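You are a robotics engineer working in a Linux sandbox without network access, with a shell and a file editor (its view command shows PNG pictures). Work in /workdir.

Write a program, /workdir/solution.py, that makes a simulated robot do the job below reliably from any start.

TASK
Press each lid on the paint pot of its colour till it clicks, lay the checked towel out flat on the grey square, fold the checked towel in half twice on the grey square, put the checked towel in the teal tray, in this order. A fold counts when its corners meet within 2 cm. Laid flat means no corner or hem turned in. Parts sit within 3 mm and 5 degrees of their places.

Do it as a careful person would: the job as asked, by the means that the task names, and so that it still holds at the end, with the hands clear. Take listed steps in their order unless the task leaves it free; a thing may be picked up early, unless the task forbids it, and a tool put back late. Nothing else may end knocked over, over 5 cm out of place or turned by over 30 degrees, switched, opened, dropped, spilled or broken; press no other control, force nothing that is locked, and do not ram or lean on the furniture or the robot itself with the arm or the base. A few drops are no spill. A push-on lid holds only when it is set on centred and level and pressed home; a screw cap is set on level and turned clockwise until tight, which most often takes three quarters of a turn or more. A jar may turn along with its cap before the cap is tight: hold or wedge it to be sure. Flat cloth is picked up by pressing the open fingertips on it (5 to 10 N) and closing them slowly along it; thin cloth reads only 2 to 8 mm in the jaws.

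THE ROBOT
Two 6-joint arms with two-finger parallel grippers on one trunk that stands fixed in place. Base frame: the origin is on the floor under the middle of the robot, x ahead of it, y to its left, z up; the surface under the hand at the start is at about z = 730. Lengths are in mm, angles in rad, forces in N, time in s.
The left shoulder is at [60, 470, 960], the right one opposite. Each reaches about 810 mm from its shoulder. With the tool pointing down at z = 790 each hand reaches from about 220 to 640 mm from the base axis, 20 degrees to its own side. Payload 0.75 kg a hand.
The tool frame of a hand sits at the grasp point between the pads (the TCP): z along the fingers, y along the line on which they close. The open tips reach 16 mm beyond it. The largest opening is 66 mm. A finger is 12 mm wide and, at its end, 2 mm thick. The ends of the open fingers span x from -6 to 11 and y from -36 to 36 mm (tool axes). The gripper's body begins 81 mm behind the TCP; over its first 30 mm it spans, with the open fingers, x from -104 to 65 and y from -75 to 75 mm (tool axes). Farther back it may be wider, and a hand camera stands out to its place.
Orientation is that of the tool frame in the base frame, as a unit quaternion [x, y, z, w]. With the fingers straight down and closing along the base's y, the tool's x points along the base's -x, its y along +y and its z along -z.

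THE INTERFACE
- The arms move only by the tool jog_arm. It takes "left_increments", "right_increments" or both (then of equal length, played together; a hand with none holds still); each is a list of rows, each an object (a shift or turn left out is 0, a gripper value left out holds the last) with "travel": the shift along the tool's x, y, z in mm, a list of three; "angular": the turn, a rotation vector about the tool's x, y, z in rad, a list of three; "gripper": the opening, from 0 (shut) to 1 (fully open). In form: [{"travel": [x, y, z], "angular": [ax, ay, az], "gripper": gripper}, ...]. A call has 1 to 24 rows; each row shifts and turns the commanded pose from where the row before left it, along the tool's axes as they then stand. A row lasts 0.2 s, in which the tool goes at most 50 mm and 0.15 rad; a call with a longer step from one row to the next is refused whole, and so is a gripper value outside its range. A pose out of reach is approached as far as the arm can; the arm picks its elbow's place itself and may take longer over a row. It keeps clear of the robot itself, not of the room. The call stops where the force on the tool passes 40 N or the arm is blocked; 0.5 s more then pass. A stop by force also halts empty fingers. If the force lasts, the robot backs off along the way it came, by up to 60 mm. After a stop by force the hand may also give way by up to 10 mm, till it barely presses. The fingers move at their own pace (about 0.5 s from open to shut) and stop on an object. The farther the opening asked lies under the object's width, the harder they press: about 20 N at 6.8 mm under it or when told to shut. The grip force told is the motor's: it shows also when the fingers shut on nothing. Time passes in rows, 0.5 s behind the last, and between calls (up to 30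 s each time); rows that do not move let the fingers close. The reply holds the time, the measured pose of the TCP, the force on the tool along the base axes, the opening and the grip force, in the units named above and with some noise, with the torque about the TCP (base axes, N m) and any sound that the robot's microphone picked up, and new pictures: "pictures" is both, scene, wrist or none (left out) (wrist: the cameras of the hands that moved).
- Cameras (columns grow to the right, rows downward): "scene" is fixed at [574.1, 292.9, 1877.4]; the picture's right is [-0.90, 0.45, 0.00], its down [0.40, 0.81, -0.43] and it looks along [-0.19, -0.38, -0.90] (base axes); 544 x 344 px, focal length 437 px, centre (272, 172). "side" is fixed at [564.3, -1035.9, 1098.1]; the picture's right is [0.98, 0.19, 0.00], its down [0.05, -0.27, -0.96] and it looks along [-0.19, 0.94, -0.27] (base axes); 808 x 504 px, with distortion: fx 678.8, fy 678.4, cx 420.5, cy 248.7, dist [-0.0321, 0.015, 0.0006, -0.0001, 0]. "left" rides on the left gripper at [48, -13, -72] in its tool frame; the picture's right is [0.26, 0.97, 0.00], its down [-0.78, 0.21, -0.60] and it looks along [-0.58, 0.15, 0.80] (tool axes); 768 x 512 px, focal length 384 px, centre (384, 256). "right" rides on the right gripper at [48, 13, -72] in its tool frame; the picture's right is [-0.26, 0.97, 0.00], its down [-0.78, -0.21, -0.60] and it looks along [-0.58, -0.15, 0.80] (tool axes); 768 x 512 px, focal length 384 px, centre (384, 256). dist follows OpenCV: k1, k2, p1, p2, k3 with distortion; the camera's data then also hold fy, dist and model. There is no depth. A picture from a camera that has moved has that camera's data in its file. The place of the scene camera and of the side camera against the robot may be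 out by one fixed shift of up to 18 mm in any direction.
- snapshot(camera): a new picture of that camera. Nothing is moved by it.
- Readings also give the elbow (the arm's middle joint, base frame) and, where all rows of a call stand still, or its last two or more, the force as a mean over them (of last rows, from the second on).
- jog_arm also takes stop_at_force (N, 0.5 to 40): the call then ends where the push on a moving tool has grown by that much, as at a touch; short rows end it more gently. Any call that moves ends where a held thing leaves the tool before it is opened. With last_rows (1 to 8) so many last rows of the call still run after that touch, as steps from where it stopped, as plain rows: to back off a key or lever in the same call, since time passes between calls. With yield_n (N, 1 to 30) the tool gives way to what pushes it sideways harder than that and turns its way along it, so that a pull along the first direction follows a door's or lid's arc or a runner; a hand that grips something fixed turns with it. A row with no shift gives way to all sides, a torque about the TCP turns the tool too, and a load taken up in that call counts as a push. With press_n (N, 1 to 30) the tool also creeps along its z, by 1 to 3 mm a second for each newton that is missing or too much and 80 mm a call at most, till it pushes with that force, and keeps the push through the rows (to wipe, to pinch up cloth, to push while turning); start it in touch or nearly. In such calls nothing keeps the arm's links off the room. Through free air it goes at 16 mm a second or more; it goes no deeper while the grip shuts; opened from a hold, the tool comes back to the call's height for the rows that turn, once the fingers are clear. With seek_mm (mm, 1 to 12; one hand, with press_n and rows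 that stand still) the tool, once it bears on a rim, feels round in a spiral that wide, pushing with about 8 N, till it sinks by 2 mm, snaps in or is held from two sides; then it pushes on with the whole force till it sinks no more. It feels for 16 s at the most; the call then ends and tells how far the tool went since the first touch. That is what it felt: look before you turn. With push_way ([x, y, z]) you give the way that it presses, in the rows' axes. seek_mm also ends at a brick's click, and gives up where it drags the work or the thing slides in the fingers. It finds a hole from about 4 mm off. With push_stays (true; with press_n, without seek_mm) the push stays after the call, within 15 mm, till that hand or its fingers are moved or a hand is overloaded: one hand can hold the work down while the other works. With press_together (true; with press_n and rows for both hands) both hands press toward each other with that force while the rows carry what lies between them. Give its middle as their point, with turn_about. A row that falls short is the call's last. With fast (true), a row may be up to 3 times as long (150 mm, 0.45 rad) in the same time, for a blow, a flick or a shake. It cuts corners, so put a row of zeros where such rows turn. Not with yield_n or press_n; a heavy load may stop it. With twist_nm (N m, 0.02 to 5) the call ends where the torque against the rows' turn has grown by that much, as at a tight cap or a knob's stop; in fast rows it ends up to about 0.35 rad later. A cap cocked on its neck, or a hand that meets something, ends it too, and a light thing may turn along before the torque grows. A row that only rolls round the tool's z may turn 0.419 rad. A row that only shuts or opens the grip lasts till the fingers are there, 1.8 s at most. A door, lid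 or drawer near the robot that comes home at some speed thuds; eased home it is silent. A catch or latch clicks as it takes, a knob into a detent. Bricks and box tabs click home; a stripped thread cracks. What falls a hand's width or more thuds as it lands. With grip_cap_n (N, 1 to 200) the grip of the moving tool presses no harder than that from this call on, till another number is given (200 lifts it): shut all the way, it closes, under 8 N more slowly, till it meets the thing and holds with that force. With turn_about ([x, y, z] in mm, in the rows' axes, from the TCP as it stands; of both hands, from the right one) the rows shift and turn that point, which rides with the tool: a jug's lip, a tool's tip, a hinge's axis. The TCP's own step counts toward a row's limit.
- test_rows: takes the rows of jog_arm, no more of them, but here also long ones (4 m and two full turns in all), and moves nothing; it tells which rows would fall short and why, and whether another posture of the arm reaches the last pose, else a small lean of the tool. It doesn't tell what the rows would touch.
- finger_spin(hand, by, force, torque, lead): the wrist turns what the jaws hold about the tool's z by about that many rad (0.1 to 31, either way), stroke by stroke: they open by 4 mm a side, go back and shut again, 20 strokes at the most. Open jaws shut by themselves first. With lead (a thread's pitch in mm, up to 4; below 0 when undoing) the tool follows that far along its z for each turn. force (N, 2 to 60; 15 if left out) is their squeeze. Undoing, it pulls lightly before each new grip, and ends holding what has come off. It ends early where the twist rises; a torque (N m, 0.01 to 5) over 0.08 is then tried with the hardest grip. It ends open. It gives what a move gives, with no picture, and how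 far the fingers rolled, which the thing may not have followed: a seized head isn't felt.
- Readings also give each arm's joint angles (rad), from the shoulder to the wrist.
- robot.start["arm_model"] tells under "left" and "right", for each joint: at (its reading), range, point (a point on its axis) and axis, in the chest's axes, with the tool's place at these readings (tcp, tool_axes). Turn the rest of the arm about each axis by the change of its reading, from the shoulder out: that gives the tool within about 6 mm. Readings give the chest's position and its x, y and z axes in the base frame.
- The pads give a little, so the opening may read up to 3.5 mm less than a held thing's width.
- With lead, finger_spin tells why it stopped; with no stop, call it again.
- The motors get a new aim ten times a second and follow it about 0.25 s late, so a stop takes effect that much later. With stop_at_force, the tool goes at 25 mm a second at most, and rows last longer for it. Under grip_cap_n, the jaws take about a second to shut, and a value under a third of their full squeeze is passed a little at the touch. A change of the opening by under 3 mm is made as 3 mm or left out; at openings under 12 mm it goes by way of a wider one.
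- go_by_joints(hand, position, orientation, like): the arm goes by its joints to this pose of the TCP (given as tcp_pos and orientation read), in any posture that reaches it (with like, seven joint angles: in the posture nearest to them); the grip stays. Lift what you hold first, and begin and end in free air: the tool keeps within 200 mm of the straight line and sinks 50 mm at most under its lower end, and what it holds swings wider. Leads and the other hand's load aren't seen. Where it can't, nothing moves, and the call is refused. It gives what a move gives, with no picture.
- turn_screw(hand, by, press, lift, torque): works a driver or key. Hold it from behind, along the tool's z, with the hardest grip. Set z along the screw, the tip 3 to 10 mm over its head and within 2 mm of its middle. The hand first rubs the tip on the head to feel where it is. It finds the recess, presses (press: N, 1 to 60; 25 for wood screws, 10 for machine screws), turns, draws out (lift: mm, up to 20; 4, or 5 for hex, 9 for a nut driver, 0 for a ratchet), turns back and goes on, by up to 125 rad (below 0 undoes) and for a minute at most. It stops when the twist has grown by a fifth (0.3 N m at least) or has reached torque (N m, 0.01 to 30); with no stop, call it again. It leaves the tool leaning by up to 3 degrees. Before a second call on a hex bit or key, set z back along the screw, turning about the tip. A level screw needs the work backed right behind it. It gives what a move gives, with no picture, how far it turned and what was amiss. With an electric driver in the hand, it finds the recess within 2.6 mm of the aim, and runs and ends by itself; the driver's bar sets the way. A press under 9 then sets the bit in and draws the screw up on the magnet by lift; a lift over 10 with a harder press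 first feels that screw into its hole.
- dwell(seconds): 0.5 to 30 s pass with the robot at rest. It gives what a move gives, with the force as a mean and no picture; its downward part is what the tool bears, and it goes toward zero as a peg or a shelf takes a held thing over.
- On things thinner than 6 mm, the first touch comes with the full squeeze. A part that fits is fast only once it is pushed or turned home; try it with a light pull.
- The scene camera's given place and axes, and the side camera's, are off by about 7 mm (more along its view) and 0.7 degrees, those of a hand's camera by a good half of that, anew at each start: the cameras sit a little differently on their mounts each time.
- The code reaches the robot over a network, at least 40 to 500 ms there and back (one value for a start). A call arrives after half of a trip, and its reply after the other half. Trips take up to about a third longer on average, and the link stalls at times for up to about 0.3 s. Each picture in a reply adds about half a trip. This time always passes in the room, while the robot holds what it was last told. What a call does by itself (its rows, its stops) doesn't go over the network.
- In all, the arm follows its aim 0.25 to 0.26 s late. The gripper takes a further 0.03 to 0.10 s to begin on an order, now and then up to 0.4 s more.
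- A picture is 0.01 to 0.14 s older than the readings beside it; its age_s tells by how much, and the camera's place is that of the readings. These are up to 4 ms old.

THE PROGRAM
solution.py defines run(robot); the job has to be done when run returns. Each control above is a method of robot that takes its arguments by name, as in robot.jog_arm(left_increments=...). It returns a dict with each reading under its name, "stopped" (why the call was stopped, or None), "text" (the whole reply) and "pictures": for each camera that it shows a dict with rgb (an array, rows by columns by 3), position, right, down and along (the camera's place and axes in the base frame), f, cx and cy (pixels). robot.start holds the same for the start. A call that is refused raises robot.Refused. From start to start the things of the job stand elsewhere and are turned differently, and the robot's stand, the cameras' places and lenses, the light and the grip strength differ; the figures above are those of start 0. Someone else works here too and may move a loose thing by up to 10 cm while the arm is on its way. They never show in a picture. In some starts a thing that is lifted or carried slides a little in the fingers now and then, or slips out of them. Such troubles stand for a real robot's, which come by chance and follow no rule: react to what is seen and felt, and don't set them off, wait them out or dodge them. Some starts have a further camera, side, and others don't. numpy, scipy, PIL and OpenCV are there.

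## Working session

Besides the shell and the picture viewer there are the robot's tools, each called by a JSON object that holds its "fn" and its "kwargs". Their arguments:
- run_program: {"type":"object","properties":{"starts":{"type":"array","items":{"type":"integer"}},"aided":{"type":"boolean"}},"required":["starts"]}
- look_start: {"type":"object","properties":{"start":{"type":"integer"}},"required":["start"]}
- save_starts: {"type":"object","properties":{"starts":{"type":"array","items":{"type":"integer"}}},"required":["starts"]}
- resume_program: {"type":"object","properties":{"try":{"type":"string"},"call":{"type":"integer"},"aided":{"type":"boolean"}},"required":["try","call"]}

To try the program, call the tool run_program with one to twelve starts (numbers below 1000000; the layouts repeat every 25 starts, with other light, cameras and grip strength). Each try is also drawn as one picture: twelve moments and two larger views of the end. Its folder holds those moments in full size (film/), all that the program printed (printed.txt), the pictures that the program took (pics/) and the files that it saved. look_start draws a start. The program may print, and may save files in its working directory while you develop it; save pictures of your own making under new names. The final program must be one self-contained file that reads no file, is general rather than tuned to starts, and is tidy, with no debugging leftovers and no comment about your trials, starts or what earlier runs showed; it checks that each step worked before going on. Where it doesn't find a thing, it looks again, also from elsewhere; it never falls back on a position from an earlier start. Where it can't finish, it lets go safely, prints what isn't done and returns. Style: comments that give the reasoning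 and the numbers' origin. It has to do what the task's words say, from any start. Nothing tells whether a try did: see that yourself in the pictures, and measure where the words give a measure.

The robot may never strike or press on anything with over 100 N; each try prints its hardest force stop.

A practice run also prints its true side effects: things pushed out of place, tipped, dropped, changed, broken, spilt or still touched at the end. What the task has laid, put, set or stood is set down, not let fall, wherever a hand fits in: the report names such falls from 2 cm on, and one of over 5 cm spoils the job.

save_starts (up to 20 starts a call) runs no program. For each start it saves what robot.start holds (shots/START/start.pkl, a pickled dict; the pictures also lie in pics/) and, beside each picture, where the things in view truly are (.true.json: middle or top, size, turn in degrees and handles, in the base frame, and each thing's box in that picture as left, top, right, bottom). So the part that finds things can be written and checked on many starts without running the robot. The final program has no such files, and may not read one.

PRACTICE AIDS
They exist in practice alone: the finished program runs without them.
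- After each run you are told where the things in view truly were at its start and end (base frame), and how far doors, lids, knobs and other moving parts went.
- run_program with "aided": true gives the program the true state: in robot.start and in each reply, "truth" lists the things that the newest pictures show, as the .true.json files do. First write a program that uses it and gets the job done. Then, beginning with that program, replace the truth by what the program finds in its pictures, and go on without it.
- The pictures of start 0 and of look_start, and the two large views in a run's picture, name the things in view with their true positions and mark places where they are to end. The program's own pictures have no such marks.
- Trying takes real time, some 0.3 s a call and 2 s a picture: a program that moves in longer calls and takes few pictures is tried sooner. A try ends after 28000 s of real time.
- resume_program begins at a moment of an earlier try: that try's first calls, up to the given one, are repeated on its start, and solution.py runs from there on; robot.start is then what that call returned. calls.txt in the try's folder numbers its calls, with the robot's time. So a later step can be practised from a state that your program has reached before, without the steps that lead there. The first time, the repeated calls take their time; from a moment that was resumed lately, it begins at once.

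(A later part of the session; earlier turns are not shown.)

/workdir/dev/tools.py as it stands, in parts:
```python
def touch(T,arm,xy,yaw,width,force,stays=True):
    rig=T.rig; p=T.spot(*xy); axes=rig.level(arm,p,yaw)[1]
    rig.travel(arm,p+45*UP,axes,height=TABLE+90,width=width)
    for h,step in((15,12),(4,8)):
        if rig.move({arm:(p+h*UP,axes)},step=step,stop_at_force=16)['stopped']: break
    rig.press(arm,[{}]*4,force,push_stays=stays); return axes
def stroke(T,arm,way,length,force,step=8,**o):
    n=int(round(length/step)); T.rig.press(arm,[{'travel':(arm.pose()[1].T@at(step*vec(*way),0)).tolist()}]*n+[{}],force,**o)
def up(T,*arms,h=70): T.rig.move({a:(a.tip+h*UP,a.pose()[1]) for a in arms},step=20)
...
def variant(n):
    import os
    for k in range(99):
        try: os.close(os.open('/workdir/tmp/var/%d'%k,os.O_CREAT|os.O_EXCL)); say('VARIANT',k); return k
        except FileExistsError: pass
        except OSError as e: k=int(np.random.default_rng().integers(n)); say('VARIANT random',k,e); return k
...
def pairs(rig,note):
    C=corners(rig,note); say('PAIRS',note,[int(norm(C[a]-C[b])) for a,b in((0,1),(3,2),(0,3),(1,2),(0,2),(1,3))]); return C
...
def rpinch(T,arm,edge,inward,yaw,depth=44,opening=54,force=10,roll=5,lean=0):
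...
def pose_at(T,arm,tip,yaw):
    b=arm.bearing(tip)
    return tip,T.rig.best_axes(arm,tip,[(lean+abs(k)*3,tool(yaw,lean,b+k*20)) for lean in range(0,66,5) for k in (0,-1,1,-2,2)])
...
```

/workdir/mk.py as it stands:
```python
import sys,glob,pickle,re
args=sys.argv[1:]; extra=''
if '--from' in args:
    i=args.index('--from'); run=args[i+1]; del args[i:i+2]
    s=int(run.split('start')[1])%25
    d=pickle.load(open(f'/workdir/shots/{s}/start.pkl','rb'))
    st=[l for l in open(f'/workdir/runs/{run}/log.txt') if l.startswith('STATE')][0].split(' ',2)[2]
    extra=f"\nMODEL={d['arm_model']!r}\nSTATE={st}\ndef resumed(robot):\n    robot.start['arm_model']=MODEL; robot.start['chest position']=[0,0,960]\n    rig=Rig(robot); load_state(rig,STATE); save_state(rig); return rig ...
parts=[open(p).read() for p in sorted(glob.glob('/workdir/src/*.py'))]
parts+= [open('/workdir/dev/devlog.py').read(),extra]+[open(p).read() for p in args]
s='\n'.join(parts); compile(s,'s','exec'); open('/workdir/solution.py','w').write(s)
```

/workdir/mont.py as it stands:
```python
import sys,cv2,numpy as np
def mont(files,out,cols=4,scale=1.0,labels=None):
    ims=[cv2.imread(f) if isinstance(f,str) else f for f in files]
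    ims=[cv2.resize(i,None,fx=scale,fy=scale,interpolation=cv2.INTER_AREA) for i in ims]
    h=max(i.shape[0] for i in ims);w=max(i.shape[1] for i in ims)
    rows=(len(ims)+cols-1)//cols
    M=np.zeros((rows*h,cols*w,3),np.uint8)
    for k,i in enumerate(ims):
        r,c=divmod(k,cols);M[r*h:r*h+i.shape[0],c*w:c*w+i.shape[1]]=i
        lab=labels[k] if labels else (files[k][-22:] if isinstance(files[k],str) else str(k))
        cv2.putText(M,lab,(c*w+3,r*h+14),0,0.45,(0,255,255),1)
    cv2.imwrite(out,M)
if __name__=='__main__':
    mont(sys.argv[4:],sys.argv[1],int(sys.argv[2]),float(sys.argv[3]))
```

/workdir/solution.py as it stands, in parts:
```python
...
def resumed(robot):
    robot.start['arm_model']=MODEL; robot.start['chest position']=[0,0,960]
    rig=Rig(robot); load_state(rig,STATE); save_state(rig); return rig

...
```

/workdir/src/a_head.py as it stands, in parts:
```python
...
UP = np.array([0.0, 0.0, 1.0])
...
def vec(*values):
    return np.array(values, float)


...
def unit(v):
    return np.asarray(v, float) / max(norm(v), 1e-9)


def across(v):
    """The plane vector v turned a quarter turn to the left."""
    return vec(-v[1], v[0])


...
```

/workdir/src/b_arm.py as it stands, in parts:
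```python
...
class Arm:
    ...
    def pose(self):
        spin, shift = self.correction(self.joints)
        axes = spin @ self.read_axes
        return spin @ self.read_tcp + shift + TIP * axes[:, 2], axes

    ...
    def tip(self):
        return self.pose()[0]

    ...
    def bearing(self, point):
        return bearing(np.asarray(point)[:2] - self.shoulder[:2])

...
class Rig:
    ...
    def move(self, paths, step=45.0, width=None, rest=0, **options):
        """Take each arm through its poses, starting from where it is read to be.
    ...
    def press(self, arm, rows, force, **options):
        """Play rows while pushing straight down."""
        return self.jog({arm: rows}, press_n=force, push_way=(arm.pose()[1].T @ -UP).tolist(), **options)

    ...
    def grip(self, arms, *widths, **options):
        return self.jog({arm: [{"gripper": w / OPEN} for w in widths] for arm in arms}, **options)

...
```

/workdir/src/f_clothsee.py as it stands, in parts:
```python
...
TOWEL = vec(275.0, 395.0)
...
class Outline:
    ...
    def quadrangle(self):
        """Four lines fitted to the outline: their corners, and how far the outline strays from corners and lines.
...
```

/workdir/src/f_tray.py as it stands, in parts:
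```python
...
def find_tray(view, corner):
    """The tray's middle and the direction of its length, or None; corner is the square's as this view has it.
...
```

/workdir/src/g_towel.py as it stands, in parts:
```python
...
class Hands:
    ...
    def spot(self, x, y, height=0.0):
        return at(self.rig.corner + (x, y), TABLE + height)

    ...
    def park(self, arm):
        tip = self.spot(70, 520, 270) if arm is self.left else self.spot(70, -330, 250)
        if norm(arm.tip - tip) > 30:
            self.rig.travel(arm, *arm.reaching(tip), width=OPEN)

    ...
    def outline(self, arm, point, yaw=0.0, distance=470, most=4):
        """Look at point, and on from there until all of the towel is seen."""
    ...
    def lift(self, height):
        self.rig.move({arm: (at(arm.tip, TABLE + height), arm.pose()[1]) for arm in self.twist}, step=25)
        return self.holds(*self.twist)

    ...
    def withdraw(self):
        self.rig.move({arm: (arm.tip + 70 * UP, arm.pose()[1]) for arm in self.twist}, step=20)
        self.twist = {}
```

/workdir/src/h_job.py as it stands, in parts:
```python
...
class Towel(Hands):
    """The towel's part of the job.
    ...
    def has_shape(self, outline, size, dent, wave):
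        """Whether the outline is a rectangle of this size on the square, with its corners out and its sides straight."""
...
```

```bash
cd /workdir && grep -h -o "STOP.*" runs/02[3-9]*/log.txt runs/0[3-5]*/log.txt | sed 's/[0-9.]\+/N/g' | cut -c1-60 | sort | uniq -c | sort -rn | head -12; for r in 054 055 056; do grep -h "PAIRS\|VARIANT\|SHAPE\|PINCH" runs/${r}_*/log.txt | cut -c1-150; grep -h "TOWEL fold2\|TOWEL tray" runs/${r}_*/log.txt | cut -c1-150; done; cat summ.sh lg.sh last.sh outl.py; ls runs/056*/
```

```text
      9 STOP  the held thing left the tool; the commanded
      1 STOP  the force on the tool passed its limit at N
      1 STOP  the force on the tool changed by as much as
      1 STOP  the arm was blocked (arm near the robot's b left hand 
VARIANT 0
PINCH left [153.3 392.8] [158.1 366.1] 3.5 17.2
PAIRS pinched [1, 14, 372, 362, 362, 372]
PAIRS over [2, 13, 75, 68, 67, 76]
PAIRS hooked [1, 18, 24, 11, 13, 24]
PAIRS fold2 [2, 16, 18, 9, 11, 18]
SHAPE [137.5 197.5] off [2.4 0.7 7.2 3.9] dent 5.2 wave 2.3 area 1.06 [93.1 16. ] [239.  221.5]
PINCH right [159.2  39. ] [159.3  45.6] 5.1 15.4
PAIRS pinched3 [7, 14, 22, 12, 15, 22]
PAIRS hung3 [30, 11, 59, 21, 51, 29]
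PAIRS laid3 [9, 16, 52, 41, 40, 53]
PAIRS tray [6, 12, 34, 24, 25, 32]
#21 TOWEL fold2 [[225, 21, 3], [223, 20, 4], [220, 20, 13], [223, 36, 14]] 0.27 752.0 edges [ 2.4  9.5 16.3 18.7]
#39 TOWEL tray [[408, -283, 9], [410, -277, 7], [433, -286, 5], [442, -282, 12]] 0.25 761.0 edges [ 6.6 24.8 12.1 34.1]
VARIANT 1
PINCH left [153.3 392.8] [157.1 366.5] 4.6 27.7
PAIRS pinched [1, 22, 380, 363, 362, 381]
PAIRS over [3, 22, 77, 68, 67, 78]
PAIRS fold2 [2, 15, 16, 10, 12, 16]
SHAPE [137.5 197.5] off [ 0.7 -2.7  6.4  3.8] dent 11.3 wave 4.6 area 1.04 [83.1 17.5] [231.5 221.5]
PINCH right [149.2  38. ] [152.4  52.5] 5.1 8.0
PAIRS pinched3 [6, 15, 25, 10, 16, 20]
PAIRS hung3 [14, 9, 33, 17, 30, 23]
PAIRS laid3 [143, 66, 178, 36, 176, 79]
PAIRS tray [142, 39, 188, 41, 181, 65]
#14 TOWEL fold2 [[215, 23, 3], [213, 22, 4], [211, 19, 14], [216, 33, 16]] 0.26 755.0 edges [ 2.4 10.6 15.  16.4]
#32 TOWEL tray [[378, -102, 10], [377, -244, 6], [391, -283, 5], [430, -283, 5]] 0.23 775.0 edges [142.1  41.4  39.  188.4]
VARIANT 2
PINCH left [153.3 395.8] [159.7 372. ] 3.2 16.9
PAIRS pinched [1, 22, 369, 356, 355, 370]
PAIRS over [2, 23, 72, 59, 59, 72]
PAIRS fold2 [2, 6, 20, 13, 13, 19]
SHAPE [137.5 197.5] off [10.7  5.1  4.9  4.9] dent 17.8 wave 10.9 area 1.07 [80.  11.5] [233.  218.5]
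PINCH right [150.2  32. ] [152.7  46.3] 13.8 0.5
PAIRS pinched3 [6, 11, 46, 35, 38, 43]
PAIRS hung3 [10, 10, 54, 38, 46, 46]
PAIRS laid3 [16, 8, 57, 57, 59, 57]
PAIRS tray [34, 8, 41, 22, 41, 29]
#15 TOWEL fold2 [[216, 14, 4], [214, 13, 5], [208, 23, 11], [202, 26, 12]] 0.27 749.0 edges [ 2.4 13.1  6.8 20.1]
#33 TOWEL tray [[391, -282, 19], [420, -294, 5], [430, -295, 25], [428, -293, 33]] 0.24 767.0 edges [34.4 22.4  8.5 41.1]
#!/bin/bash
# summ.sh RUN pattern
for d in runs/$1_start*; do echo "== ${d#runs/}"; grep -E "${2:-TOWEL [a-z]|PINCH|STOP|short|TAUT}" $d/log.txt | sed -e 's/edges.*//' -e 's/\(\.[0-9]\)[0-9]\{2,\}/\1/g' -e 's/TOWEL//' -e 's/, /,/g'| cut -c1-${3:-130}; done
#!/bin/bash
# lg.sh RUN regex width
for d in runs/$1_start*; do echo "== ${d#runs/}"; grep -E "${2:-TOWEL|PINCH|STOP|short|SHAPE}" $d/log.txt | sed -e 's/\(\.[0-9]\)[0-9]\{2,\}/\1/g' -e 's/TOWEL//' -e 's/, /,/g' -e 's/run\///' | cut -c1-${3:-150}; done
#!/bin/bash
# last.sh RUN... : log summary and a sheet of the last outlines
for r in "$@"; do ./lg.sh $r 'VARI|TOWEL|PINCH|PAIRS (fold|tray)|STOP|short|SHAPE|Error' | sed 's/edges.*//'; done
python3 mont.py tmp/m.png 4 1 $(for r in "$@"; do ls runs/${r}_start*/o*.png | tail -1; done)
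import sys,glob,subprocess
run,key=sys.argv[1],sys.argv[2]; fs=[]
for d in sorted(glob.glob(f'/workdir/runs/{run}_start*')):
    want=False
    for l in open(d+'/log.txt'):
        if key in l: want=True
        if l.startswith('OUTLINE') and want: fs.append(f'{d[9:]}/o{int(l.split()[1]):03d}.png'); want=False
subprocess.run(['python3','mont.py','tmp/m.png',sys.argv[3],sys.argv[4]]+fs)
calls.txt
film
film.png
log.txt
o017.png
o035.png
pics
printed.txt
solution.py
v017_left.pkl
v035_right.pkl
```

```bash
cd /workdir && head -5 runs/054_start3/calls.txt | cut -c1-200; grep -n "snapshot" runs/054_start3/calls.txt | tail -14 | cut -c1-120; wc -l runs/054_start3/calls.txt; grep -n "TRAY" runs/054_start3/log.txt; cat mont.py
```

```text
1 3.5 s jog_arm
2 4.3 s jog_arm
3 7.5 s jog_arm
4 8.4 s jog_arm
5 13.1 s jog_arm
211:211 413.2 s snapshot
225:225 441.5 s snapshot
228:228 448.9 s snapshot
232:232 453.0 s snapshot
238:238 464.0 s snapshot
239:239 464.6 s snapshot
246:246 476.2 s snapshot
249:249 483.1 s snapshot
252:252 486.0 s snapshot
259:259 495.1 s snapshot
269:269 512.2 s snapshot
271:271 515.0 s snapshot
274:274 524.8 s snapshot
277:277 527.6 s snapshot
279 runs/054_start3/calls.txt
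3:TRAY [ 393. -173.] 90.0
import sys,cv2,numpy as np
def mont(files,out,cols=4,scale=1.0,labels=None):
    ims=[cv2.imread(f) if isinstance(f,str) else f for f in files]
    ims=[cv2.resize(i,None,fx=scale,fy=scale,interpolation=cv2.INTER_AREA) for i in ims]
    h=max(i.shape[0] for i in ims);w=max(i.shape[1] for i in ims)
    rows=(len(ims)+cols-1)//cols
    M=np.zeros((rows*h,cols*w,3),np.uint8)
    for k,i in enumerate(ims):
        r,c=divmod(k,cols);M[r*h:r*h+i.shape[0],c*w:c*w+i.shape[1]]=i
        lab=labels[k] if labels else (files[k][-22:] if isinstance(files[k],str) else str(k))
        cv2.putText(M,lab,(c*w+3,r*h+14),0,0.45,(0,255,255),1)
    cv2.imwrite(out,M)
if __name__=='__main__':
    mont(sys.argv[4:],sys.argv[1],int(sys.argv[2]),float(sys.argv[3]))
```

View /workdir/runs/054_start3/film.png

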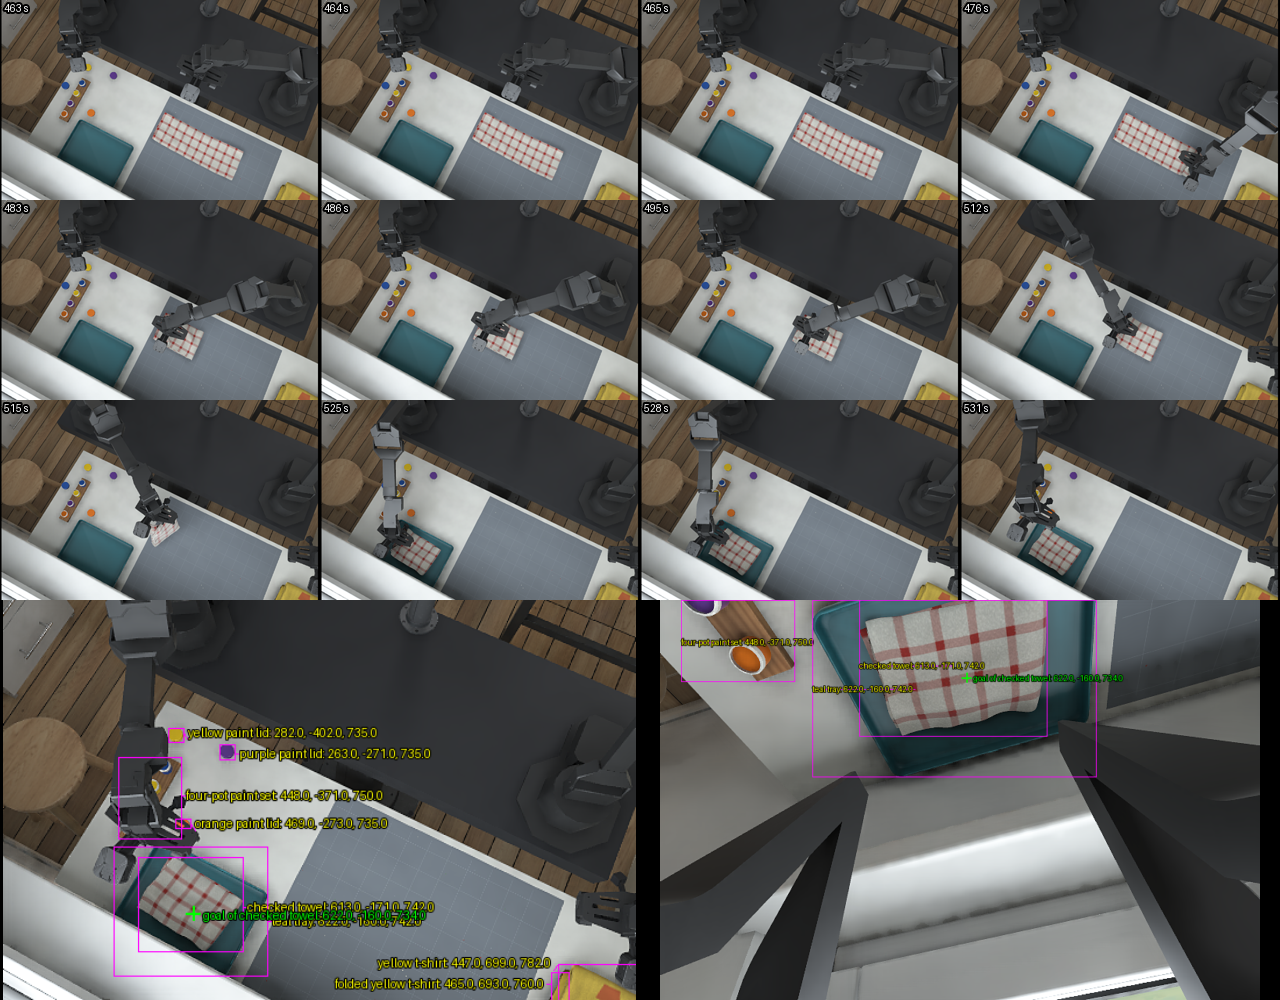

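```bash
cd /workdir && cat > dev/e36.py <<'E'
def spin(T,arm,deg,force=6):
    n=int(np.ceil(abs(deg)/8)); T.rig.press(arm,[{'angular':(arm.pose()[1].T@UP*np.radians(deg/n)).tolist()}]*n,force)
def run(robot):
    rig=resumed(robot); T=Towel(rig); L,R=rig.left,rig.right; V=variant(3); T.find_tray(); pairs(rig,'start')
    o=T.outline(L,T.spot(160,118),0,380,1); Q=o.quadrangle()[0]-rig.corner; c=Q.mean(0)
    deg=[180,90,0][V]
    if deg:
        touch(T,L,c,-45-deg/2,66,6,False); spin(T,L,deg); pairs(rig,'spun')
        if V==0: stroke(T,L,unit(vec(-0.3,-1)),110,6,step=10)
        up(T,L); pairs(rig,'slid')
        o=T.outline(L,T.spot(*(L.tip[:2]-rig.corner)),0,380,2); T.has_shape(o,TOWEL/2,18,14); Q=o.quadrangle()[0]-rig.corner; c=Q.mean(0)
    mids=(Q+np.roll(Q,-1,0))/2; edge=mids[np.argmin(mids[:,1 if V==0 else 0])]; inward=unit(c-edge); T.park(L)
    yaw=bearing(inward)-90 if V==0 else bearing(inward)+90
    lean=0 if V==0 else 30
    rpinch(T,R,edge,inward,yaw,48,60,10,7,lean); pairs(rig,'pinched3')
    T.lift(210); pairs(rig,'hung3')
    middle,way=T.tray; way=way*np.sign(way[1]); middle=middle-rig.corner+15*across(way); yaw=bearing(way)-90
    if V==0: A,B=[(middle+s*way,h) for s,h in((130,215),(115,180))],[(middle+s*way,h) for s,h in((30,125),(-90,20))]
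    if V==1: yaw+=180; A,B=[(middle+s*way,h) for s,h in((130,215),(115,180))],[(middle+s*way,h) for s,h in((30,125),(-90,20))]
    if V==2: yaw+=90; w=-across(way); A,B=[(middle+s*w,h) for s,h in((40,200),(40,125))],[(middle+s*w,h) for s,h in((-20,90),(-80,20))]
    rig.move({R:[pose_at(T,R,T.spot(*p,h),yaw) for p,h in A]},step=20,rest=2); pairs(rig,'over tray')
    rig.move({R:[pose_at(T,R,T.spot(*p,h),yaw) for p,h in B]},step=15); pairs(rig,'laid3')
    rig.grip([R],44); T.withdraw(); pairs(rig,'tray'); T.outline(R,T.tray[0],0,400,1)
E
mkdir -p tmp/var; rm -rf tmp/var/*; python3 mk.py dev/tools.py dev/e36.py --from 027_start3
```

```text
(no output)
```

{"fn": "resume_program", "kwargs": {"try": "054_start3", "call": 259, "aided": true}}

```text
start 3: the program ran to its end; ended at 559 s after 36 calls; force stops 0; side effects: none; picture: runs/057_start3/film.png
truly, at the start (base frame, mm): four-pot paint set middle [448.0, -371.0, 750.0], turned -88.0 degrees; blue paint lid middle [410.0, -449.0, 735.0], turned -44.0 degrees; yellow paint lid middle [282.0, -402.0, 735.0], turned 35.0 degrees; purple paint lid middle [263.0, -271.0, 735.0], turned -177.0 degrees; orange paint lid middle [469.0, -273.0, 735.0], turned -80.0 degrees; checked towel middle [346.0, -118.0, 747.0], its own corners [[270.0, 24.0, 749.0], [266.0, -66.0, 731.0], [480.0, -183.0, 731.0], [465.0, -134.0, 733.0]], 24% lying open; grey square top [480.0, 295.0, 730.0], turned -90.0 degrees; towel tray top [622.0, -160.0, 734.0], turned -90.0 degrees; teal tray middle [622.0, -160.0, 742.0], turned -90.0 degrees
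truly, at the end (base frame, mm): four-pot paint set middle [448.0, -371.0, 750.0], turned -88.0 degrees; blue paint lid middle [410.0, -449.0, 735.0], turned -44.0 degrees; yellow paint lid middle [282.0, -402.0, 735.0], turned 35.0 degrees; purple paint lid middle [263.0, -271.0, 735.0], turned -177.0 degrees; orange paint lid middle [469.0, -273.0, 735.0], turned -80.0 degrees; checked towel middle [612.0, -190.0, 741.0], its own corners [[590.0, -69.0, 737.0], [582.0, -80.0, 735.0], [579.0, -85.0, 740.0], [566.0, -103.0, 746.0]], 26% lying open; grey square top [480.0, 295.0, 730.0], turned -90.0 degrees; towel tray top [622.0, -160.0, 734.0], turned -90.0 degrees; teal tray middle [622.0, -160.0, 742.0], turned -90.0 degrees; yellow t-shirt middle [447.0, 699.0, 782.0], its own corners (two of the hem, then the upper outer ends) [[544.0, 730.0, 779.0], [541.0, 666.0, 785.0], [475.0, 644.0, 780.0], [468.0, 755.0, 780.0]], the middle of its top edge [546.0, 700.0, 777.0], 27% lying open; folded yellow t-shirt middle [465.0, 693.0, 760.0], turned -89.0 degrees; folded yellow t-shirt middle [460.0, 697.0, 740.0], turned -91.0 degrees
```

{"fn": "resume_program", "kwargs": {"try": "054_start3", "call": 259, "aided": true}}

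```text
start 3: the program ran to its end; ended at 558 s after 36 calls; force stops 0; side effects: none; picture: runs/058_start3/film.png
truly, at the start (base frame, mm): four-pot paint set middle [448.0, -371.0, 750.0], turned -88.0 degrees; blue paint lid middle [410.0, -449.0, 735.0], turned -44.0 degrees; yellow paint lid middle [282.0, -402.0, 735.0], turned 35.0 degrees; purple paint lid middle [263.0, -271.0, 735.0], turned -177.0 degrees; orange paint lid middle [469.0, -273.0, 735.0], turned -80.0 degrees; checked towel middle [346.0, -118.0, 747.0], its own corners [[270.0, 24.0, 749.0], [266.0, -66.0, 731.0], [480.0, -183.0, 731.0], [465.0, -134.0, 733.0]], 24% lying open; grey square top [480.0, 295.0, 730.0], turned -90.0 degrees; towel tray top [622.0, -160.0, 734.0], turned -90.0 degrees; teal tray middle [622.0, -160.0, 742.0], turned -90.0 degrees
truly, at the end (base frame, mm): four-pot paint set middle [448.0, -371.0, 750.0], turned -88.0 degrees; blue paint lid middle [410.0, -449.0, 735.0], turned -44.0 degrees; yellow paint lid middle [282.0, -402.0, 735.0], turned 35.0 degrees; purple paint lid middle [263.0, -271.0, 735.0], turned -177.0 degrees; orange paint lid middle [469.0, -273.0, 735.0], turned -80.0 degrees; checked towel middle [633.0, -201.0, 751.0], its own corners [[616.0, -116.0, 750.0], [620.0, -118.0, 736.0], [635.0, -97.0, 744.0], [608.0, -97.0, 753.0]], 20% lying open; grey square top [480.0, 295.0, 730.0], turned -90.0 degrees; towel tray top [622.0, -160.0, 734.0], turned -90.0 degrees; teal tray middle [622.0, -160.0, 742.0], turned -90.0 degrees; yellow t-shirt middle [447.0, 699.0, 782.0], its own corners (two of the hem, then the upper outer ends) [[544.0, 730.0, 779.0], [541.0, 666.0, 785.0], [475.0, 644.0, 780.0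], [468.0, 755.0, 780.0]], the middle of its top edge [546.0, 700.0, 777.0], 27% lying open; folded yellow t-shirt middle [465.0, 693.0, 760.0], turned -89.0 degrees; folded yellow t-shirt middle [460.0, 697.0, 740.0], turned -91.0 degrees
```

{"fn": "resume_program", "kwargs": {"try": "054_start3", "call": 259, "aided": true}}

```text
start 3: the program ran to its end; ended at 536 s after 24 calls; force stops 0; side effects: none; picture: runs/059_start3/film.png
truly, at the start (base frame, mm): four-pot paint set middle [448.0, -371.0, 750.0], turned -88.0 degrees; blue paint lid middle [410.0, -449.0, 735.0], turned -44.0 degrees; yellow paint lid middle [282.0, -402.0, 735.0], turned 35.0 degrees; purple paint lid middle [263.0, -271.0, 735.0], turned -177.0 degrees; orange paint lid middle [469.0, -273.0, 735.0], turned -80.0 degrees; checked towel middle [346.0, -118.0, 747.0], its own corners [[270.0, 24.0, 749.0], [266.0, -66.0, 731.0], [480.0, -183.0, 731.0], [465.0, -134.0, 733.0]], 24% lying open; grey square top [480.0, 295.0, 730.0], turned -90.0 degrees; towel tray top [622.0, -160.0, 734.0], turned -90.0 degrees; teal tray middle [622.0, -160.0, 742.0], turned -90.0 degrees
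truly, at the end (base frame, mm): four-pot paint set middle [448.0, -371.0, 750.0], turned -88.0 degrees; blue paint lid middle [410.0, -449.0, 735.0], turned -44.0 degrees; yellow paint lid middle [282.0, -402.0, 735.0], turned 35.0 degrees; purple paint lid middle [263.0, -271.0, 735.0], turned -177.0 degrees; orange paint lid middle [469.0, -273.0, 735.0], turned -80.0 degrees; checked towel middle [557.0, -163.0, 750.0], its own corners [[614.0, -205.0, 735.0], [594.0, -228.0, 735.0], [581.0, -249.0, 738.0], [603.0, -248.0, 748.0]], 20% lying open; grey square top [480.0, 295.0, 730.0], turned -90.0 degrees; towel tray top [611.0, -161.0, 734.0], turned -90.0 degrees; teal tray middle [611.0, -161.0, 742.0], turned -90.0 degrees; yellow t-shirt middle [447.0, 699.0, 782.0], its own corners (two of the hem, then the upper outer ends) [[544.0, 730.0, 779.0], [541.0, 666.0, 785.0], [475.0, 644.0, 780.0], [468.0, 755.0, 780.0]], the middle of its top edge [546.0, 700.0, 777.0], 27% lying open; folded yellow t-shirt middle [465.0, 693.0, 760.0], turned -89.0 degrees; folded yellow t-shirt middle [460.0, 697.0, 740.0], turned -91.0 degrees
```

```bash
cd /workdir && for r in 057 058 059; do ./lg.sh $r 'VARI|PAIRS|PINCH|STOP|short|SHAPE'; done; python3 mont.py tmp/m.png 3 0.6 runs/057*/o*.png runs/058*/o*.png runs/059*/o*.png; python3 mont.py tmp/m2.png 3 0.55 $(for r in 057 058 059; do ls runs/${r}*/pics/*right.png | tail -1; done)
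```

```text
== 057_start3
VARIANT 0
PAIRS start [2,16,18,9,11,18]
PAIRS spun [1,17,19,8,10,18]
PAIRS slid [1,16,18,8,10,18]
SHAPE [137.5 197.5] off [  3.6 -11.9  -1.1  13. ] dent 17.1 wave 16.0 area 1.00 [ 81.6 -85.4] [230.  119.5]
PINCH right [152.4 -62.3] [154.  -33.5] 3.5 24.8
PAIRS pinched3 [2,17,22,9,9,24]
PAIRS hung3 [5,23,45,22,24,43]
PAIRS over tray [12,17,38,27,22,38]
PAIRS laid3 [13,23,44,8,20,31]
PAIRS tray [13,23,42,7,19,30]
== 058_start3
VARIANT 1
PAIRS start [2,16,18,9,11,18]
PAIRS spun [1,17,18,9,11,19]
PAIRS slid [1,16,18,9,11,19]
SHAPE [137.5 197.5] off [-1.9  2.5  0.7  1.8] dent 5.0 wave 2.7 area 1.04 [66.8 41.5] [270.5 190. ]
PINCH right [ 87.5 118. ] [119.7 117.2] 5.1 18.2
PAIRS pinched3 [1,17,23,9,10,24]
PAIRS hung3 [4,17,36,22,23,36]
PAIRS over tray [14,31,62,22,34,49]
PAIRS laid3 [13,29,20,26,27,28]
PAIRS tray [14,28,20,27,27,29]
== 059_start3
VARIANT 2
PAIRS start [2,16,18,9,11,18]
PINCH right [113.3 117.5] [145.  118.9] 5.9 15.9
PAIRS pinched3 [1,18,19,9,10,18]
PAIRS hung3 [17,23,51,21,38,37]
PAIRS over tray [20,33,54,20,34,38]
PAIRS laid3 [31,27,44,25,56,25]
PAIRS tray [30,24,46,24,55,25]
```

View /workdir/tmp/m.png

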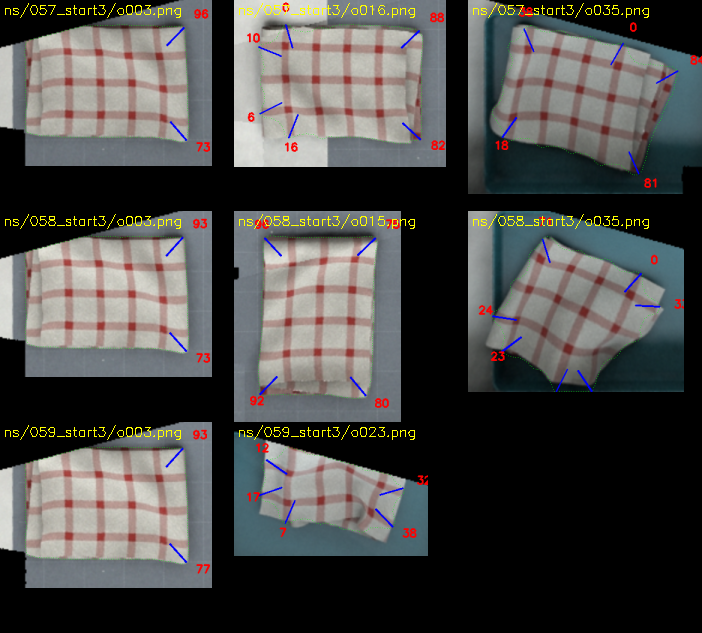

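View /workdir/tmp/m2.png

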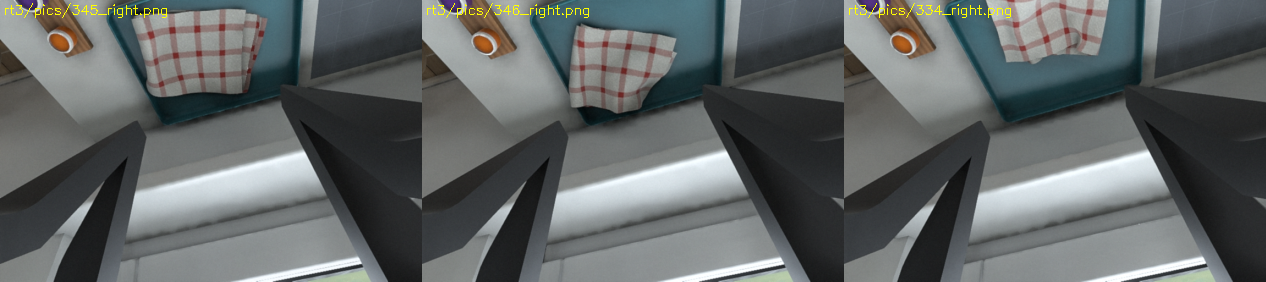

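```bash
cd /workdir && cat >> dev/tools.py <<'E'
def spin(T,arm,deg,force=6):
    n=int(np.ceil(abs(deg)/8)); T.rig.press(arm,[{'angular':(arm.pose()[1].T@UP*np.radians(deg/n)).tolist()}]*n,force)
E
cat > dev/e37.py <<'E'
def run(robot):
    rig=resumed(robot); T=Towel(rig); L,R=rig.left,rig.right; V=variant(3); T.find_tray(); pairs(rig,'start')
    C=vec(152.4,-62.3); inward=vec(0,1); T.park(L)
    rpinch(T,R,C-18*inward,inward,0,48,60,10,7,0); pairs(rig,'pinched3')
    middle,way=T.tray; way=way*np.sign(way[1]); middle=middle-rig.corner; yaw=bearing(way)-90; out=-across(way)
    H=[65,100,65][V]; p=R.tip[:2]-rig.corner
    P=lambda xy,h,yaw: pose_at(T,R,T.spot(*xy,h),yaw)
    if V<2:
        rig.move({R:[P(p+(20,-5),40,10),P(p+(90,10),H,45),P(middle+160*way+25*out,H,45)]},step=18); pairs(rig,'entry')
        rig.move({R:[P(middle+100*way+35*out,H,0),P(middle+20*out,H,0),P(middle-55*way+10*out,50,0)]},step=15); pairs(rig,'in')
    else:
        rig.move({R:[P(p+(20,-5),40,10),P(p+(70,-10),H,60),P(middle+70*way+45*out,H,50)]},step=18); pairs(rig,'entry')
        rig.move({R:[P(middle+45*out,H,0),P(middle-55*way+20*out,50,-10)]},step=15); pairs(rig,'in')
    rig.move({R:[P(middle-80*way+5*out,20,0)]},step=15); pairs(rig,'laid3')
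    rig.grip([R],44); T.withdraw(); pairs(rig,'tray'); T.outline(R,T.tray[0],0,400,1)
E
grep -n snapshot runs/057_start3/calls.txt | tail -9; grep "^#" runs/057_start3/log.txt | sed -n 12,22p | cut -c1-100
rm -rf tmp/var/*; python3 mk.py dev/tools.py dev/e37.py --from 027_start3
```

```text
260:260 495.4 s snapshot
261:261 496.0 s snapshot
269:269 514.7 s snapshot
272:272 519.5 s snapshot
284:284 540.3 s snapshot
286:286 542.9 s snapshot
288:288 547.8 s snapshot
290:290 552.6 s snapshot
293:293 555.6 s snapshot
#12 TOWEL slid [[85, 114, 3], [86, 114, 4], [90, 114, 12], [86, 98, 13]] 0.26 750.0 edges [ 1.4  8.9
#13 outline/view_of/travel l t=522/144 [ 326.9   31.9 1013.3] roll -0.1 lean 0 F [-3  4 -2] w 65.6 0
#14 outline/view_of/look l t=523/146 [ 326.6   31.6 1013.7] roll -0.1 lean 0 F [-2  3 -2] w 65.6 0.0
#15 outline/view_of/travel l t=525/148 [ 221.6  -26.5 1006.7] roll -4.4 lean 5 F [ 3 -8  3] w 65.6 0
#16 outline/view_of/look l t=526/150 [ 221.1  -26.3 1006.6] roll -4.3 lean 5 F [ 3 -6  2] w 65.6 0.0
#17 run/park/travel l t=530/153 [292.4 536.4 995.2] roll -1.5 lean 2 F [-4  0 -2] w 65.6 0.1 
#18 run/rpinch/travel r t=532/155 [371.8 -48.5 766. ] roll 5.5 lean 6 F [-1 -1  2] w 60.2 0.0 
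#19 run/rpinch r t=534/156 [377.5 -39.8 749.8] roll 7.6 lean 8 F [-3 -4  1] w 60.2 0.0 
#20 run/rpinch r t=535/159 [375.4 -42.2 734.9] roll 6.7 lean 7 F [-2 -1  1] w 60.2 0.1 
#21 run/rpinch/press r t=537/163 [375.2 -42.4 732.6] roll 6.6 lean 7 F [-5 -7 17] w 61.0 3.0 
#22 run/rpinch/press r t=539/173 [379.2 -14.2 731. ] roll 6.7 lean 7 F [-1 -1  8] w 19.2 1.5 
```

{"fn": "resume_program", "kwargs": {"try": "057_start3", "call": 276, "aided": true}}

```text
start 3: the program ran to its end; ended at 560 s after 21 calls; force stops 0; side effects: none; picture: runs/060_start3/film.png
truly, at the start (base frame, mm): four-pot paint set middle [448.0, -371.0, 750.0], turned -88.0 degrees; blue paint lid middle [410.0, -449.0, 735.0], turned -44.0 degrees; yellow paint lid middle [282.0, -402.0, 735.0], turned 35.0 degrees; purple paint lid middle [263.0, -271.0, 735.0], turned -177.0 degrees; orange paint lid middle [469.0, -273.0, 735.0], turned -80.0 degrees; checked towel middle [346.0, -118.0, 747.0], its own corners [[270.0, 24.0, 749.0], [266.0, -66.0, 731.0], [480.0, -183.0, 731.0], [465.0, -134.0, 733.0]], 24% lying open; grey square top [480.0, 295.0, 730.0], turned -90.0 degrees; towel tray top [622.0, -160.0, 734.0], turned -90.0 degrees; teal tray middle [622.0, -160.0, 742.0], turned -90.0 degrees
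truly, at the end (base frame, mm): four-pot paint set middle [448.0, -371.0, 750.0], turned -88.0 degrees; blue paint lid middle [410.0, -449.0, 735.0], turned -44.0 degrees; yellow paint lid middle [282.0, -402.0, 735.0], turned 35.0 degrees; purple paint lid middle [263.0, -271.0, 735.0], turned -177.0 degrees; orange paint lid middle [469.0, -273.0, 735.0], turned -80.0 degrees; checked towel middle [642.0, -175.0, 741.0], its own corners [[627.0, -46.0, 738.0], [624.0, -55.0, 738.0], [621.0, -74.0, 740.0], [610.0, -89.0, 745.0]], 26% lying open; grey square top [480.0, 295.0, 730.0], turned -90.0 degrees; towel tray top [622.0, -160.0, 734.0], turned -90.0 degrees; teal tray middle [622.0, -160.0, 742.0], turned -90.0 degrees; yellow t-shirt middle [447.0, 699.0, 782.0], its own corners (two of the hem, then the upper outer ends) [[544.0, 730.0, 779.0], [541.0, 666.0, 785.0], [475.0, 644.0, 780.0], [468.0, 755.0, 780.0]], the middle of its top edge [546.0, 700.0, 777.0], 27% lying open; folded yellow t-shirt middle [465.0, 693.0, 760.0], turned -89.0 degrees; folded yellow t-shirt middle [460.0, 697.0, 740.0], turned -91.0 degrees
```

{"fn": "resume_program", "kwargs": {"try": "057_start3", "call": 276, "aided": true}}

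```text
start 3: the program ran to its end; ended at 561 s after 21 calls; force stops 0; side effects: none; picture: runs/061_start3/film.png
truly, at the start (base frame, mm): four-pot paint set middle [448.0, -371.0, 750.0], turned -88.0 degrees; blue paint lid middle [410.0, -449.0, 735.0], turned -44.0 degrees; yellow paint lid middle [282.0, -402.0, 735.0], turned 35.0 degrees; purple paint lid middle [263.0, -271.0, 735.0], turned -177.0 degrees; orange paint lid middle [469.0, -273.0, 735.0], turned -80.0 degrees; checked towel middle [346.0, -118.0, 747.0], its own corners [[270.0, 24.0, 749.0], [266.0, -66.0, 731.0], [480.0, -183.0, 731.0], [465.0, -134.0, 733.0]], 24% lying open; grey square top [480.0, 295.0, 730.0], turned -90.0 degrees; towel tray top [622.0, -160.0, 734.0], turned -90.0 degrees; teal tray middle [622.0, -160.0, 742.0], turned -90.0 degrees
truly, at the end (base frame, mm): four-pot paint set middle [448.0, -371.0, 750.0], turned -88.0 degrees; blue paint lid middle [410.0, -449.0, 735.0], turned -44.0 degrees; yellow paint lid middle [282.0, -402.0, 735.0], turned 35.0 degrees; purple paint lid middle [263.0, -271.0, 735.0], turned -177.0 degrees; orange paint lid middle [469.0, -273.0, 735.0], turned -80.0 degrees; checked towel middle [649.0, -175.0, 741.0], its own corners [[640.0, -45.0, 738.0], [636.0, -53.0, 738.0], [635.0, -75.0, 740.0], [626.0, -90.0, 747.0]], 26% lying open; grey square top [480.0, 295.0, 730.0], turned -90.0 degrees; towel tray top [622.0, -160.0, 734.0], turned -90.0 degrees; teal tray middle [622.0, -160.0, 742.0], turned -90.0 degrees; yellow t-shirt middle [447.0, 699.0, 782.0], its own corners (two of the hem, then the upper outer ends) [[544.0, 730.0, 779.0], [541.0, 666.0, 785.0], [475.0, 644.0, 780.0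], [468.0, 755.0, 780.0]], the middle of its top edge [546.0, 700.0, 777.0], 27% lying open; folded yellow t-shirt middle [465.0, 693.0, 760.0], turned -89.0 degrees; folded yellow t-shirt middle [460.0, 697.0, 740.0], turned -91.0 degrees
```

{"fn": "resume_program", "kwargs": {"try": "057_start3", "call": 276, "aided": true}}

```text
start 3: the program ran to its end; ended at 558 s after 21 calls; force stops 0; side effects: none; picture: runs/062_start3/film.png
truly, at the start (base frame, mm): four-pot paint set middle [448.0, -371.0, 750.0], turned -88.0 degrees; blue paint lid middle [410.0, -449.0, 735.0], turned -44.0 degrees; yellow paint lid middle [282.0, -402.0, 735.0], turned 35.0 degrees; purple paint lid middle [263.0, -271.0, 735.0], turned -177.0 degrees; orange paint lid middle [469.0, -273.0, 735.0], turned -80.0 degrees; checked towel middle [346.0, -118.0, 747.0], its own corners [[270.0, 24.0, 749.0], [266.0, -66.0, 731.0], [480.0, -183.0, 731.0], [465.0, -134.0, 733.0]], 24% lying open; grey square top [480.0, 295.0, 730.0], turned -90.0 degrees; towel tray top [622.0, -160.0, 734.0], turned -90.0 degrees; teal tray middle [622.0, -160.0, 742.0], turned -90.0 degrees
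truly, at the end (base frame, mm): four-pot paint set middle [448.0, -371.0, 750.0], turned -88.0 degrees; blue paint lid middle [410.0, -449.0, 735.0], turned -44.0 degrees; yellow paint lid middle [282.0, -402.0, 735.0], turned 35.0 degrees; purple paint lid middle [263.0, -271.0, 735.0], turned -177.0 degrees; orange paint lid middle [469.0, -273.0, 735.0], turned -80.0 degrees; checked towel middle [650.0, -179.0, 740.0], its own corners [[641.0, -51.0, 736.0], [642.0, -56.0, 738.0], [638.0, -76.0, 740.0], [627.0, -89.0, 744.0]], 26% lying open; grey square top [480.0, 295.0, 730.0], turned -90.0 degrees; towel tray top [622.0, -160.0, 734.0], turned -90.0 degrees; teal tray middle [622.0, -160.0, 742.0], turned -90.0 degrees; yellow t-shirt middle [447.0, 699.0, 782.0], its own corners (two of the hem, then the upper outer ends) [[544.0, 730.0, 779.0], [541.0, 666.0, 785.0], [475.0, 644.0, 780.0], [468.0, 755.0, 780.0]], the middle of its top edge [546.0, 700.0, 777.0], 27% lying open; folded yellow t-shirt middle [465.0, 693.0, 760.0], turned -89.0 degrees; folded yellow t-shirt middle [460.0, 697.0, 740.0], turned -91.0 degrees
```

```bash
cd /workdir; for r in 060 061 062; do ./lg.sh $r 'VARI|PAIRS|PINCH|STOP|short|SHAPE'; done; python3 mont.py tmp/m2.png 3 0.55 $(for r in 060 061 062; do ls runs/${r}*/pics/*right.png | tail -1; done)
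```

```text
== 060_start3
VARIANT 0
PAIRS start [1,16,18,8,10,18]
PINCH right [152.4 -62.3] [155.2 -33.1] 3.5 32.2
PAIRS pinched3 [3,18,24,11,11,26]
PAIRS entry [3,17,29,14,14,30]
PAIRS in [9,19,47,19,28,37]
PAIRS laid3 [9,19,46,19,28,37]
PAIRS tray [9,19,46,19,28,37]
== 061_start3
VARIANT 1
PAIRS start [1,16,18,8,10,18]
PINCH right [152.4 -62.3] [155.1 -33. ] 5.1 1.5
PAIRS pinched3 [2,18,26,11,12,27]
PAIRS entry [1,17,33,17,18,32]
PAIRS in [8,20,49,22,30,41]
PAIRS laid3 [8,19,48,23,30,41]
PAIRS tray [8,18,47,22,30,39]
== 062_start3
VARIANT 2
PAIRS start [1,16,18,8,10,18]
PINCH right [152.4 -62.3] [154.6 -33.4] 3.0 29.7
PAIRS pinched3 [2,17,24,11,13,24]
PAIRS entry [4,18,33,15,18,32]
PAIRS in [5,18,39,19,23,35]
PAIRS laid3 [5,17,41,20,25,37]
PAIRS tray [5,17,41,20,25,36]
```

View /workdir/tmp/m2.png

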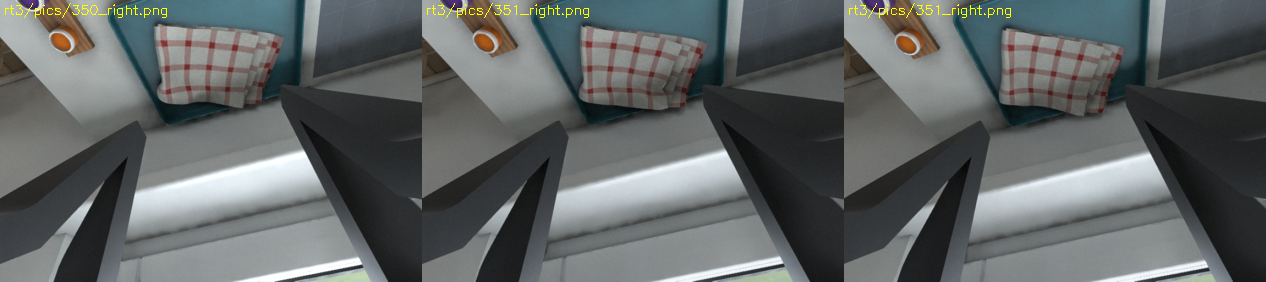

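```bash
cd /workdir && cat > dev/e38.py <<'E'
def run(robot):
    rig=resumed(robot); T=Towel(rig); L,R=rig.left,rig.right; V=variant(3); T.find_tray(); C=pairs(rig,'start')
    touch(T,L,(160,118),-45,66,6,False); stroke(T,L,unit(vec(-0.3,-1)),90,6,step=10); up(T,L); T.park(L); C=pairs(rig,'slid')
    c=vec(C[:,0].max(),C[:,1].min())
    if V==0: rpinch(T,R,c+(-28,0),vec(0,1),0,48,58,10,7,10); yaw=0
    if V==1: rpinch(T,R,c+(0,32),vec(-1,0),90,44,54,10,7,25); yaw=90
    if V==2: rpinch(T,R,c,unit(vec(-1,1)),45,58,66,10,7,20); yaw=45
    pairs(rig,'pinched3')
    middle,way=T.tray; middle=middle-rig.corner; p=R.tip[:2]-rig.corner; q=p+middle-(c+(-68,100))
    P=lambda f,h: pose_at(T,R,T.spot(*(p+f*(q-p)),h),yaw)
    rig.move({R:[P(0.02,60),P(0.15,115),P(0.5,115)]},step=18); pairs(rig,'entry')
    rig.move({R:[P(0.7,100),P(0.9,55),P(1,22)]},step=15); pairs(rig,'laid3')
    rig.grip([R],44); T.withdraw(); pairs(rig,'tray'); T.outline(R,T.tray[0],0,400,1)
E
rm -rf tmp/var/*; python3 mk.py dev/tools.py dev/e38.py --from 027_start3
```

```text
(no output)
```

{"fn": "resume_program", "kwargs": {"try": "054_start3", "call": 259, "aided": true}}

```text
start 3: the program ran to its end; ended at 538 s after 26 calls; force stops 0; side effects: none; picture: runs/063_start3/film.png
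truly, at the start (base frame, mm): four-pot paint set middle [448.0, -371.0, 750.0], turned -88.0 degrees; blue paint lid middle [410.0, -449.0, 735.0], turned -44.0 degrees; yellow paint lid middle [282.0, -402.0, 735.0], turned 35.0 degrees; purple paint lid middle [263.0, -271.0, 735.0], turned -177.0 degrees; orange paint lid middle [469.0, -273.0, 735.0], turned -80.0 degrees; checked towel middle [346.0, -118.0, 747.0], its own corners [[270.0, 24.0, 749.0], [266.0, -66.0, 731.0], [480.0, -183.0, 731.0], [465.0, -134.0, 733.0]], 24% lying open; grey square top [480.0, 295.0, 730.0], turned -90.0 degrees; towel tray top [622.0, -160.0, 734.0], turned -90.0 degrees; teal tray middle [622.0, -160.0, 742.0], turned -90.0 degrees
truly, at the end (base frame, mm): four-pot paint set middle [448.0, -371.0, 750.0], turned -88.0 degrees; blue paint lid middle [410.0, -449.0, 735.0], turned -44.0 degrees; yellow paint lid middle [282.0, -402.0, 735.0], turned 35.0 degrees; purple paint lid middle [263.0, -271.0, 735.0], turned -177.0 degrees; orange paint lid middle [469.0, -273.0, 735.0], turned -80.0 degrees; checked towel middle [621.0, -161.0, 740.0], its own corners [[687.0, -252.0, 737.0], [688.0, -254.0, 738.0], [687.0, -251.0, 754.0], [694.0, -235.0, 753.0]], 25% lying open; grey square top [480.0, 295.0, 730.0], turned -90.0 degrees; towel tray top [622.0, -160.0, 734.0], turned -90.0 degrees; teal tray middle [622.0, -160.0, 742.0], turned -90.0 degrees; yellow t-shirt middle [447.0, 699.0, 782.0], its own corners (two of the hem, then the upper outer ends) [[544.0, 730.0, 779.0], [541.0, 666.0, 785.0], [475.0, 644.0, 780.0], [468.0, 755.0, 780.0]], the middle of its top edge [546.0, 700.0, 777.0], 27% lying open; folded yellow t-shirt middle [465.0, 693.0, 760.0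], turned -89.0 degrees; folded yellow t-shirt middle [460.0, 697.0, 740.0], turned -91.0 degrees
```

{"fn": "resume_program", "kwargs": {"try": "054_start3", "call": 259, "aided": true}}

```text
start 3: the program ran to its end; ended at 540 s after 26 calls; force stops 0; side effects: none; picture: runs/064_start3/film.png
truly, at the start (base frame, mm): four-pot paint set middle [448.0, -371.0, 750.0], turned -88.0 degrees; blue paint lid middle [410.0, -449.0, 735.0], turned -44.0 degrees; yellow paint lid middle [282.0, -402.0, 735.0], turned 35.0 degrees; purple paint lid middle [263.0, -271.0, 735.0], turned -177.0 degrees; orange paint lid middle [469.0, -273.0, 735.0], turned -80.0 degrees; checked towel middle [346.0, -118.0, 747.0], its own corners [[270.0, 24.0, 749.0], [266.0, -66.0, 731.0], [480.0, -183.0, 731.0], [465.0, -134.0, 733.0]], 24% lying open; grey square top [480.0, 295.0, 730.0], turned -90.0 degrees; towel tray top [622.0, -160.0, 734.0], turned -90.0 degrees; teal tray middle [622.0, -160.0, 742.0], turned -90.0 degrees
truly, at the end (base frame, mm): four-pot paint set middle [448.0, -371.0, 750.0], turned -88.0 degrees; blue paint lid middle [410.0, -449.0, 735.0], turned -44.0 degrees; yellow paint lid middle [282.0, -402.0, 735.0], turned 35.0 degrees; purple paint lid middle [263.0, -271.0, 735.0], turned -177.0 degrees; orange paint lid middle [469.0, -273.0, 735.0], turned -80.0 degrees; checked towel middle [605.0, -177.0, 746.0], its own corners [[676.0, -259.0, 757.0], [677.0, -258.0, 758.0], [668.0, -255.0, 769.0], [673.0, -233.0, 767.0]], 22% lying open; grey square top [480.0, 295.0, 730.0], turned -90.0 degrees; towel tray top [622.0, -160.0, 734.0], turned -90.0 degrees; teal tray middle [622.0, -160.0, 742.0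], turned -90.0 degrees; yellow t-shirt middle [447.0, 699.0, 782.0], its own corners (two of the hem, then the upper outer ends) [[544.0, 730.0, 779.0], [541.0, 666.0, 785.0], [475.0, 644.0, 780.0], [468.0, 755.0, 780.0]], the middle of its top edge [546.0, 700.0, 777.0], 27% lying open; folded yellow t-shirt middle [465.0, 693.0, 760.0], turned -89.0 degrees; folded yellow t-shirt middle [460.0, 697.0, 740.0], turned -91.0 degrees
```

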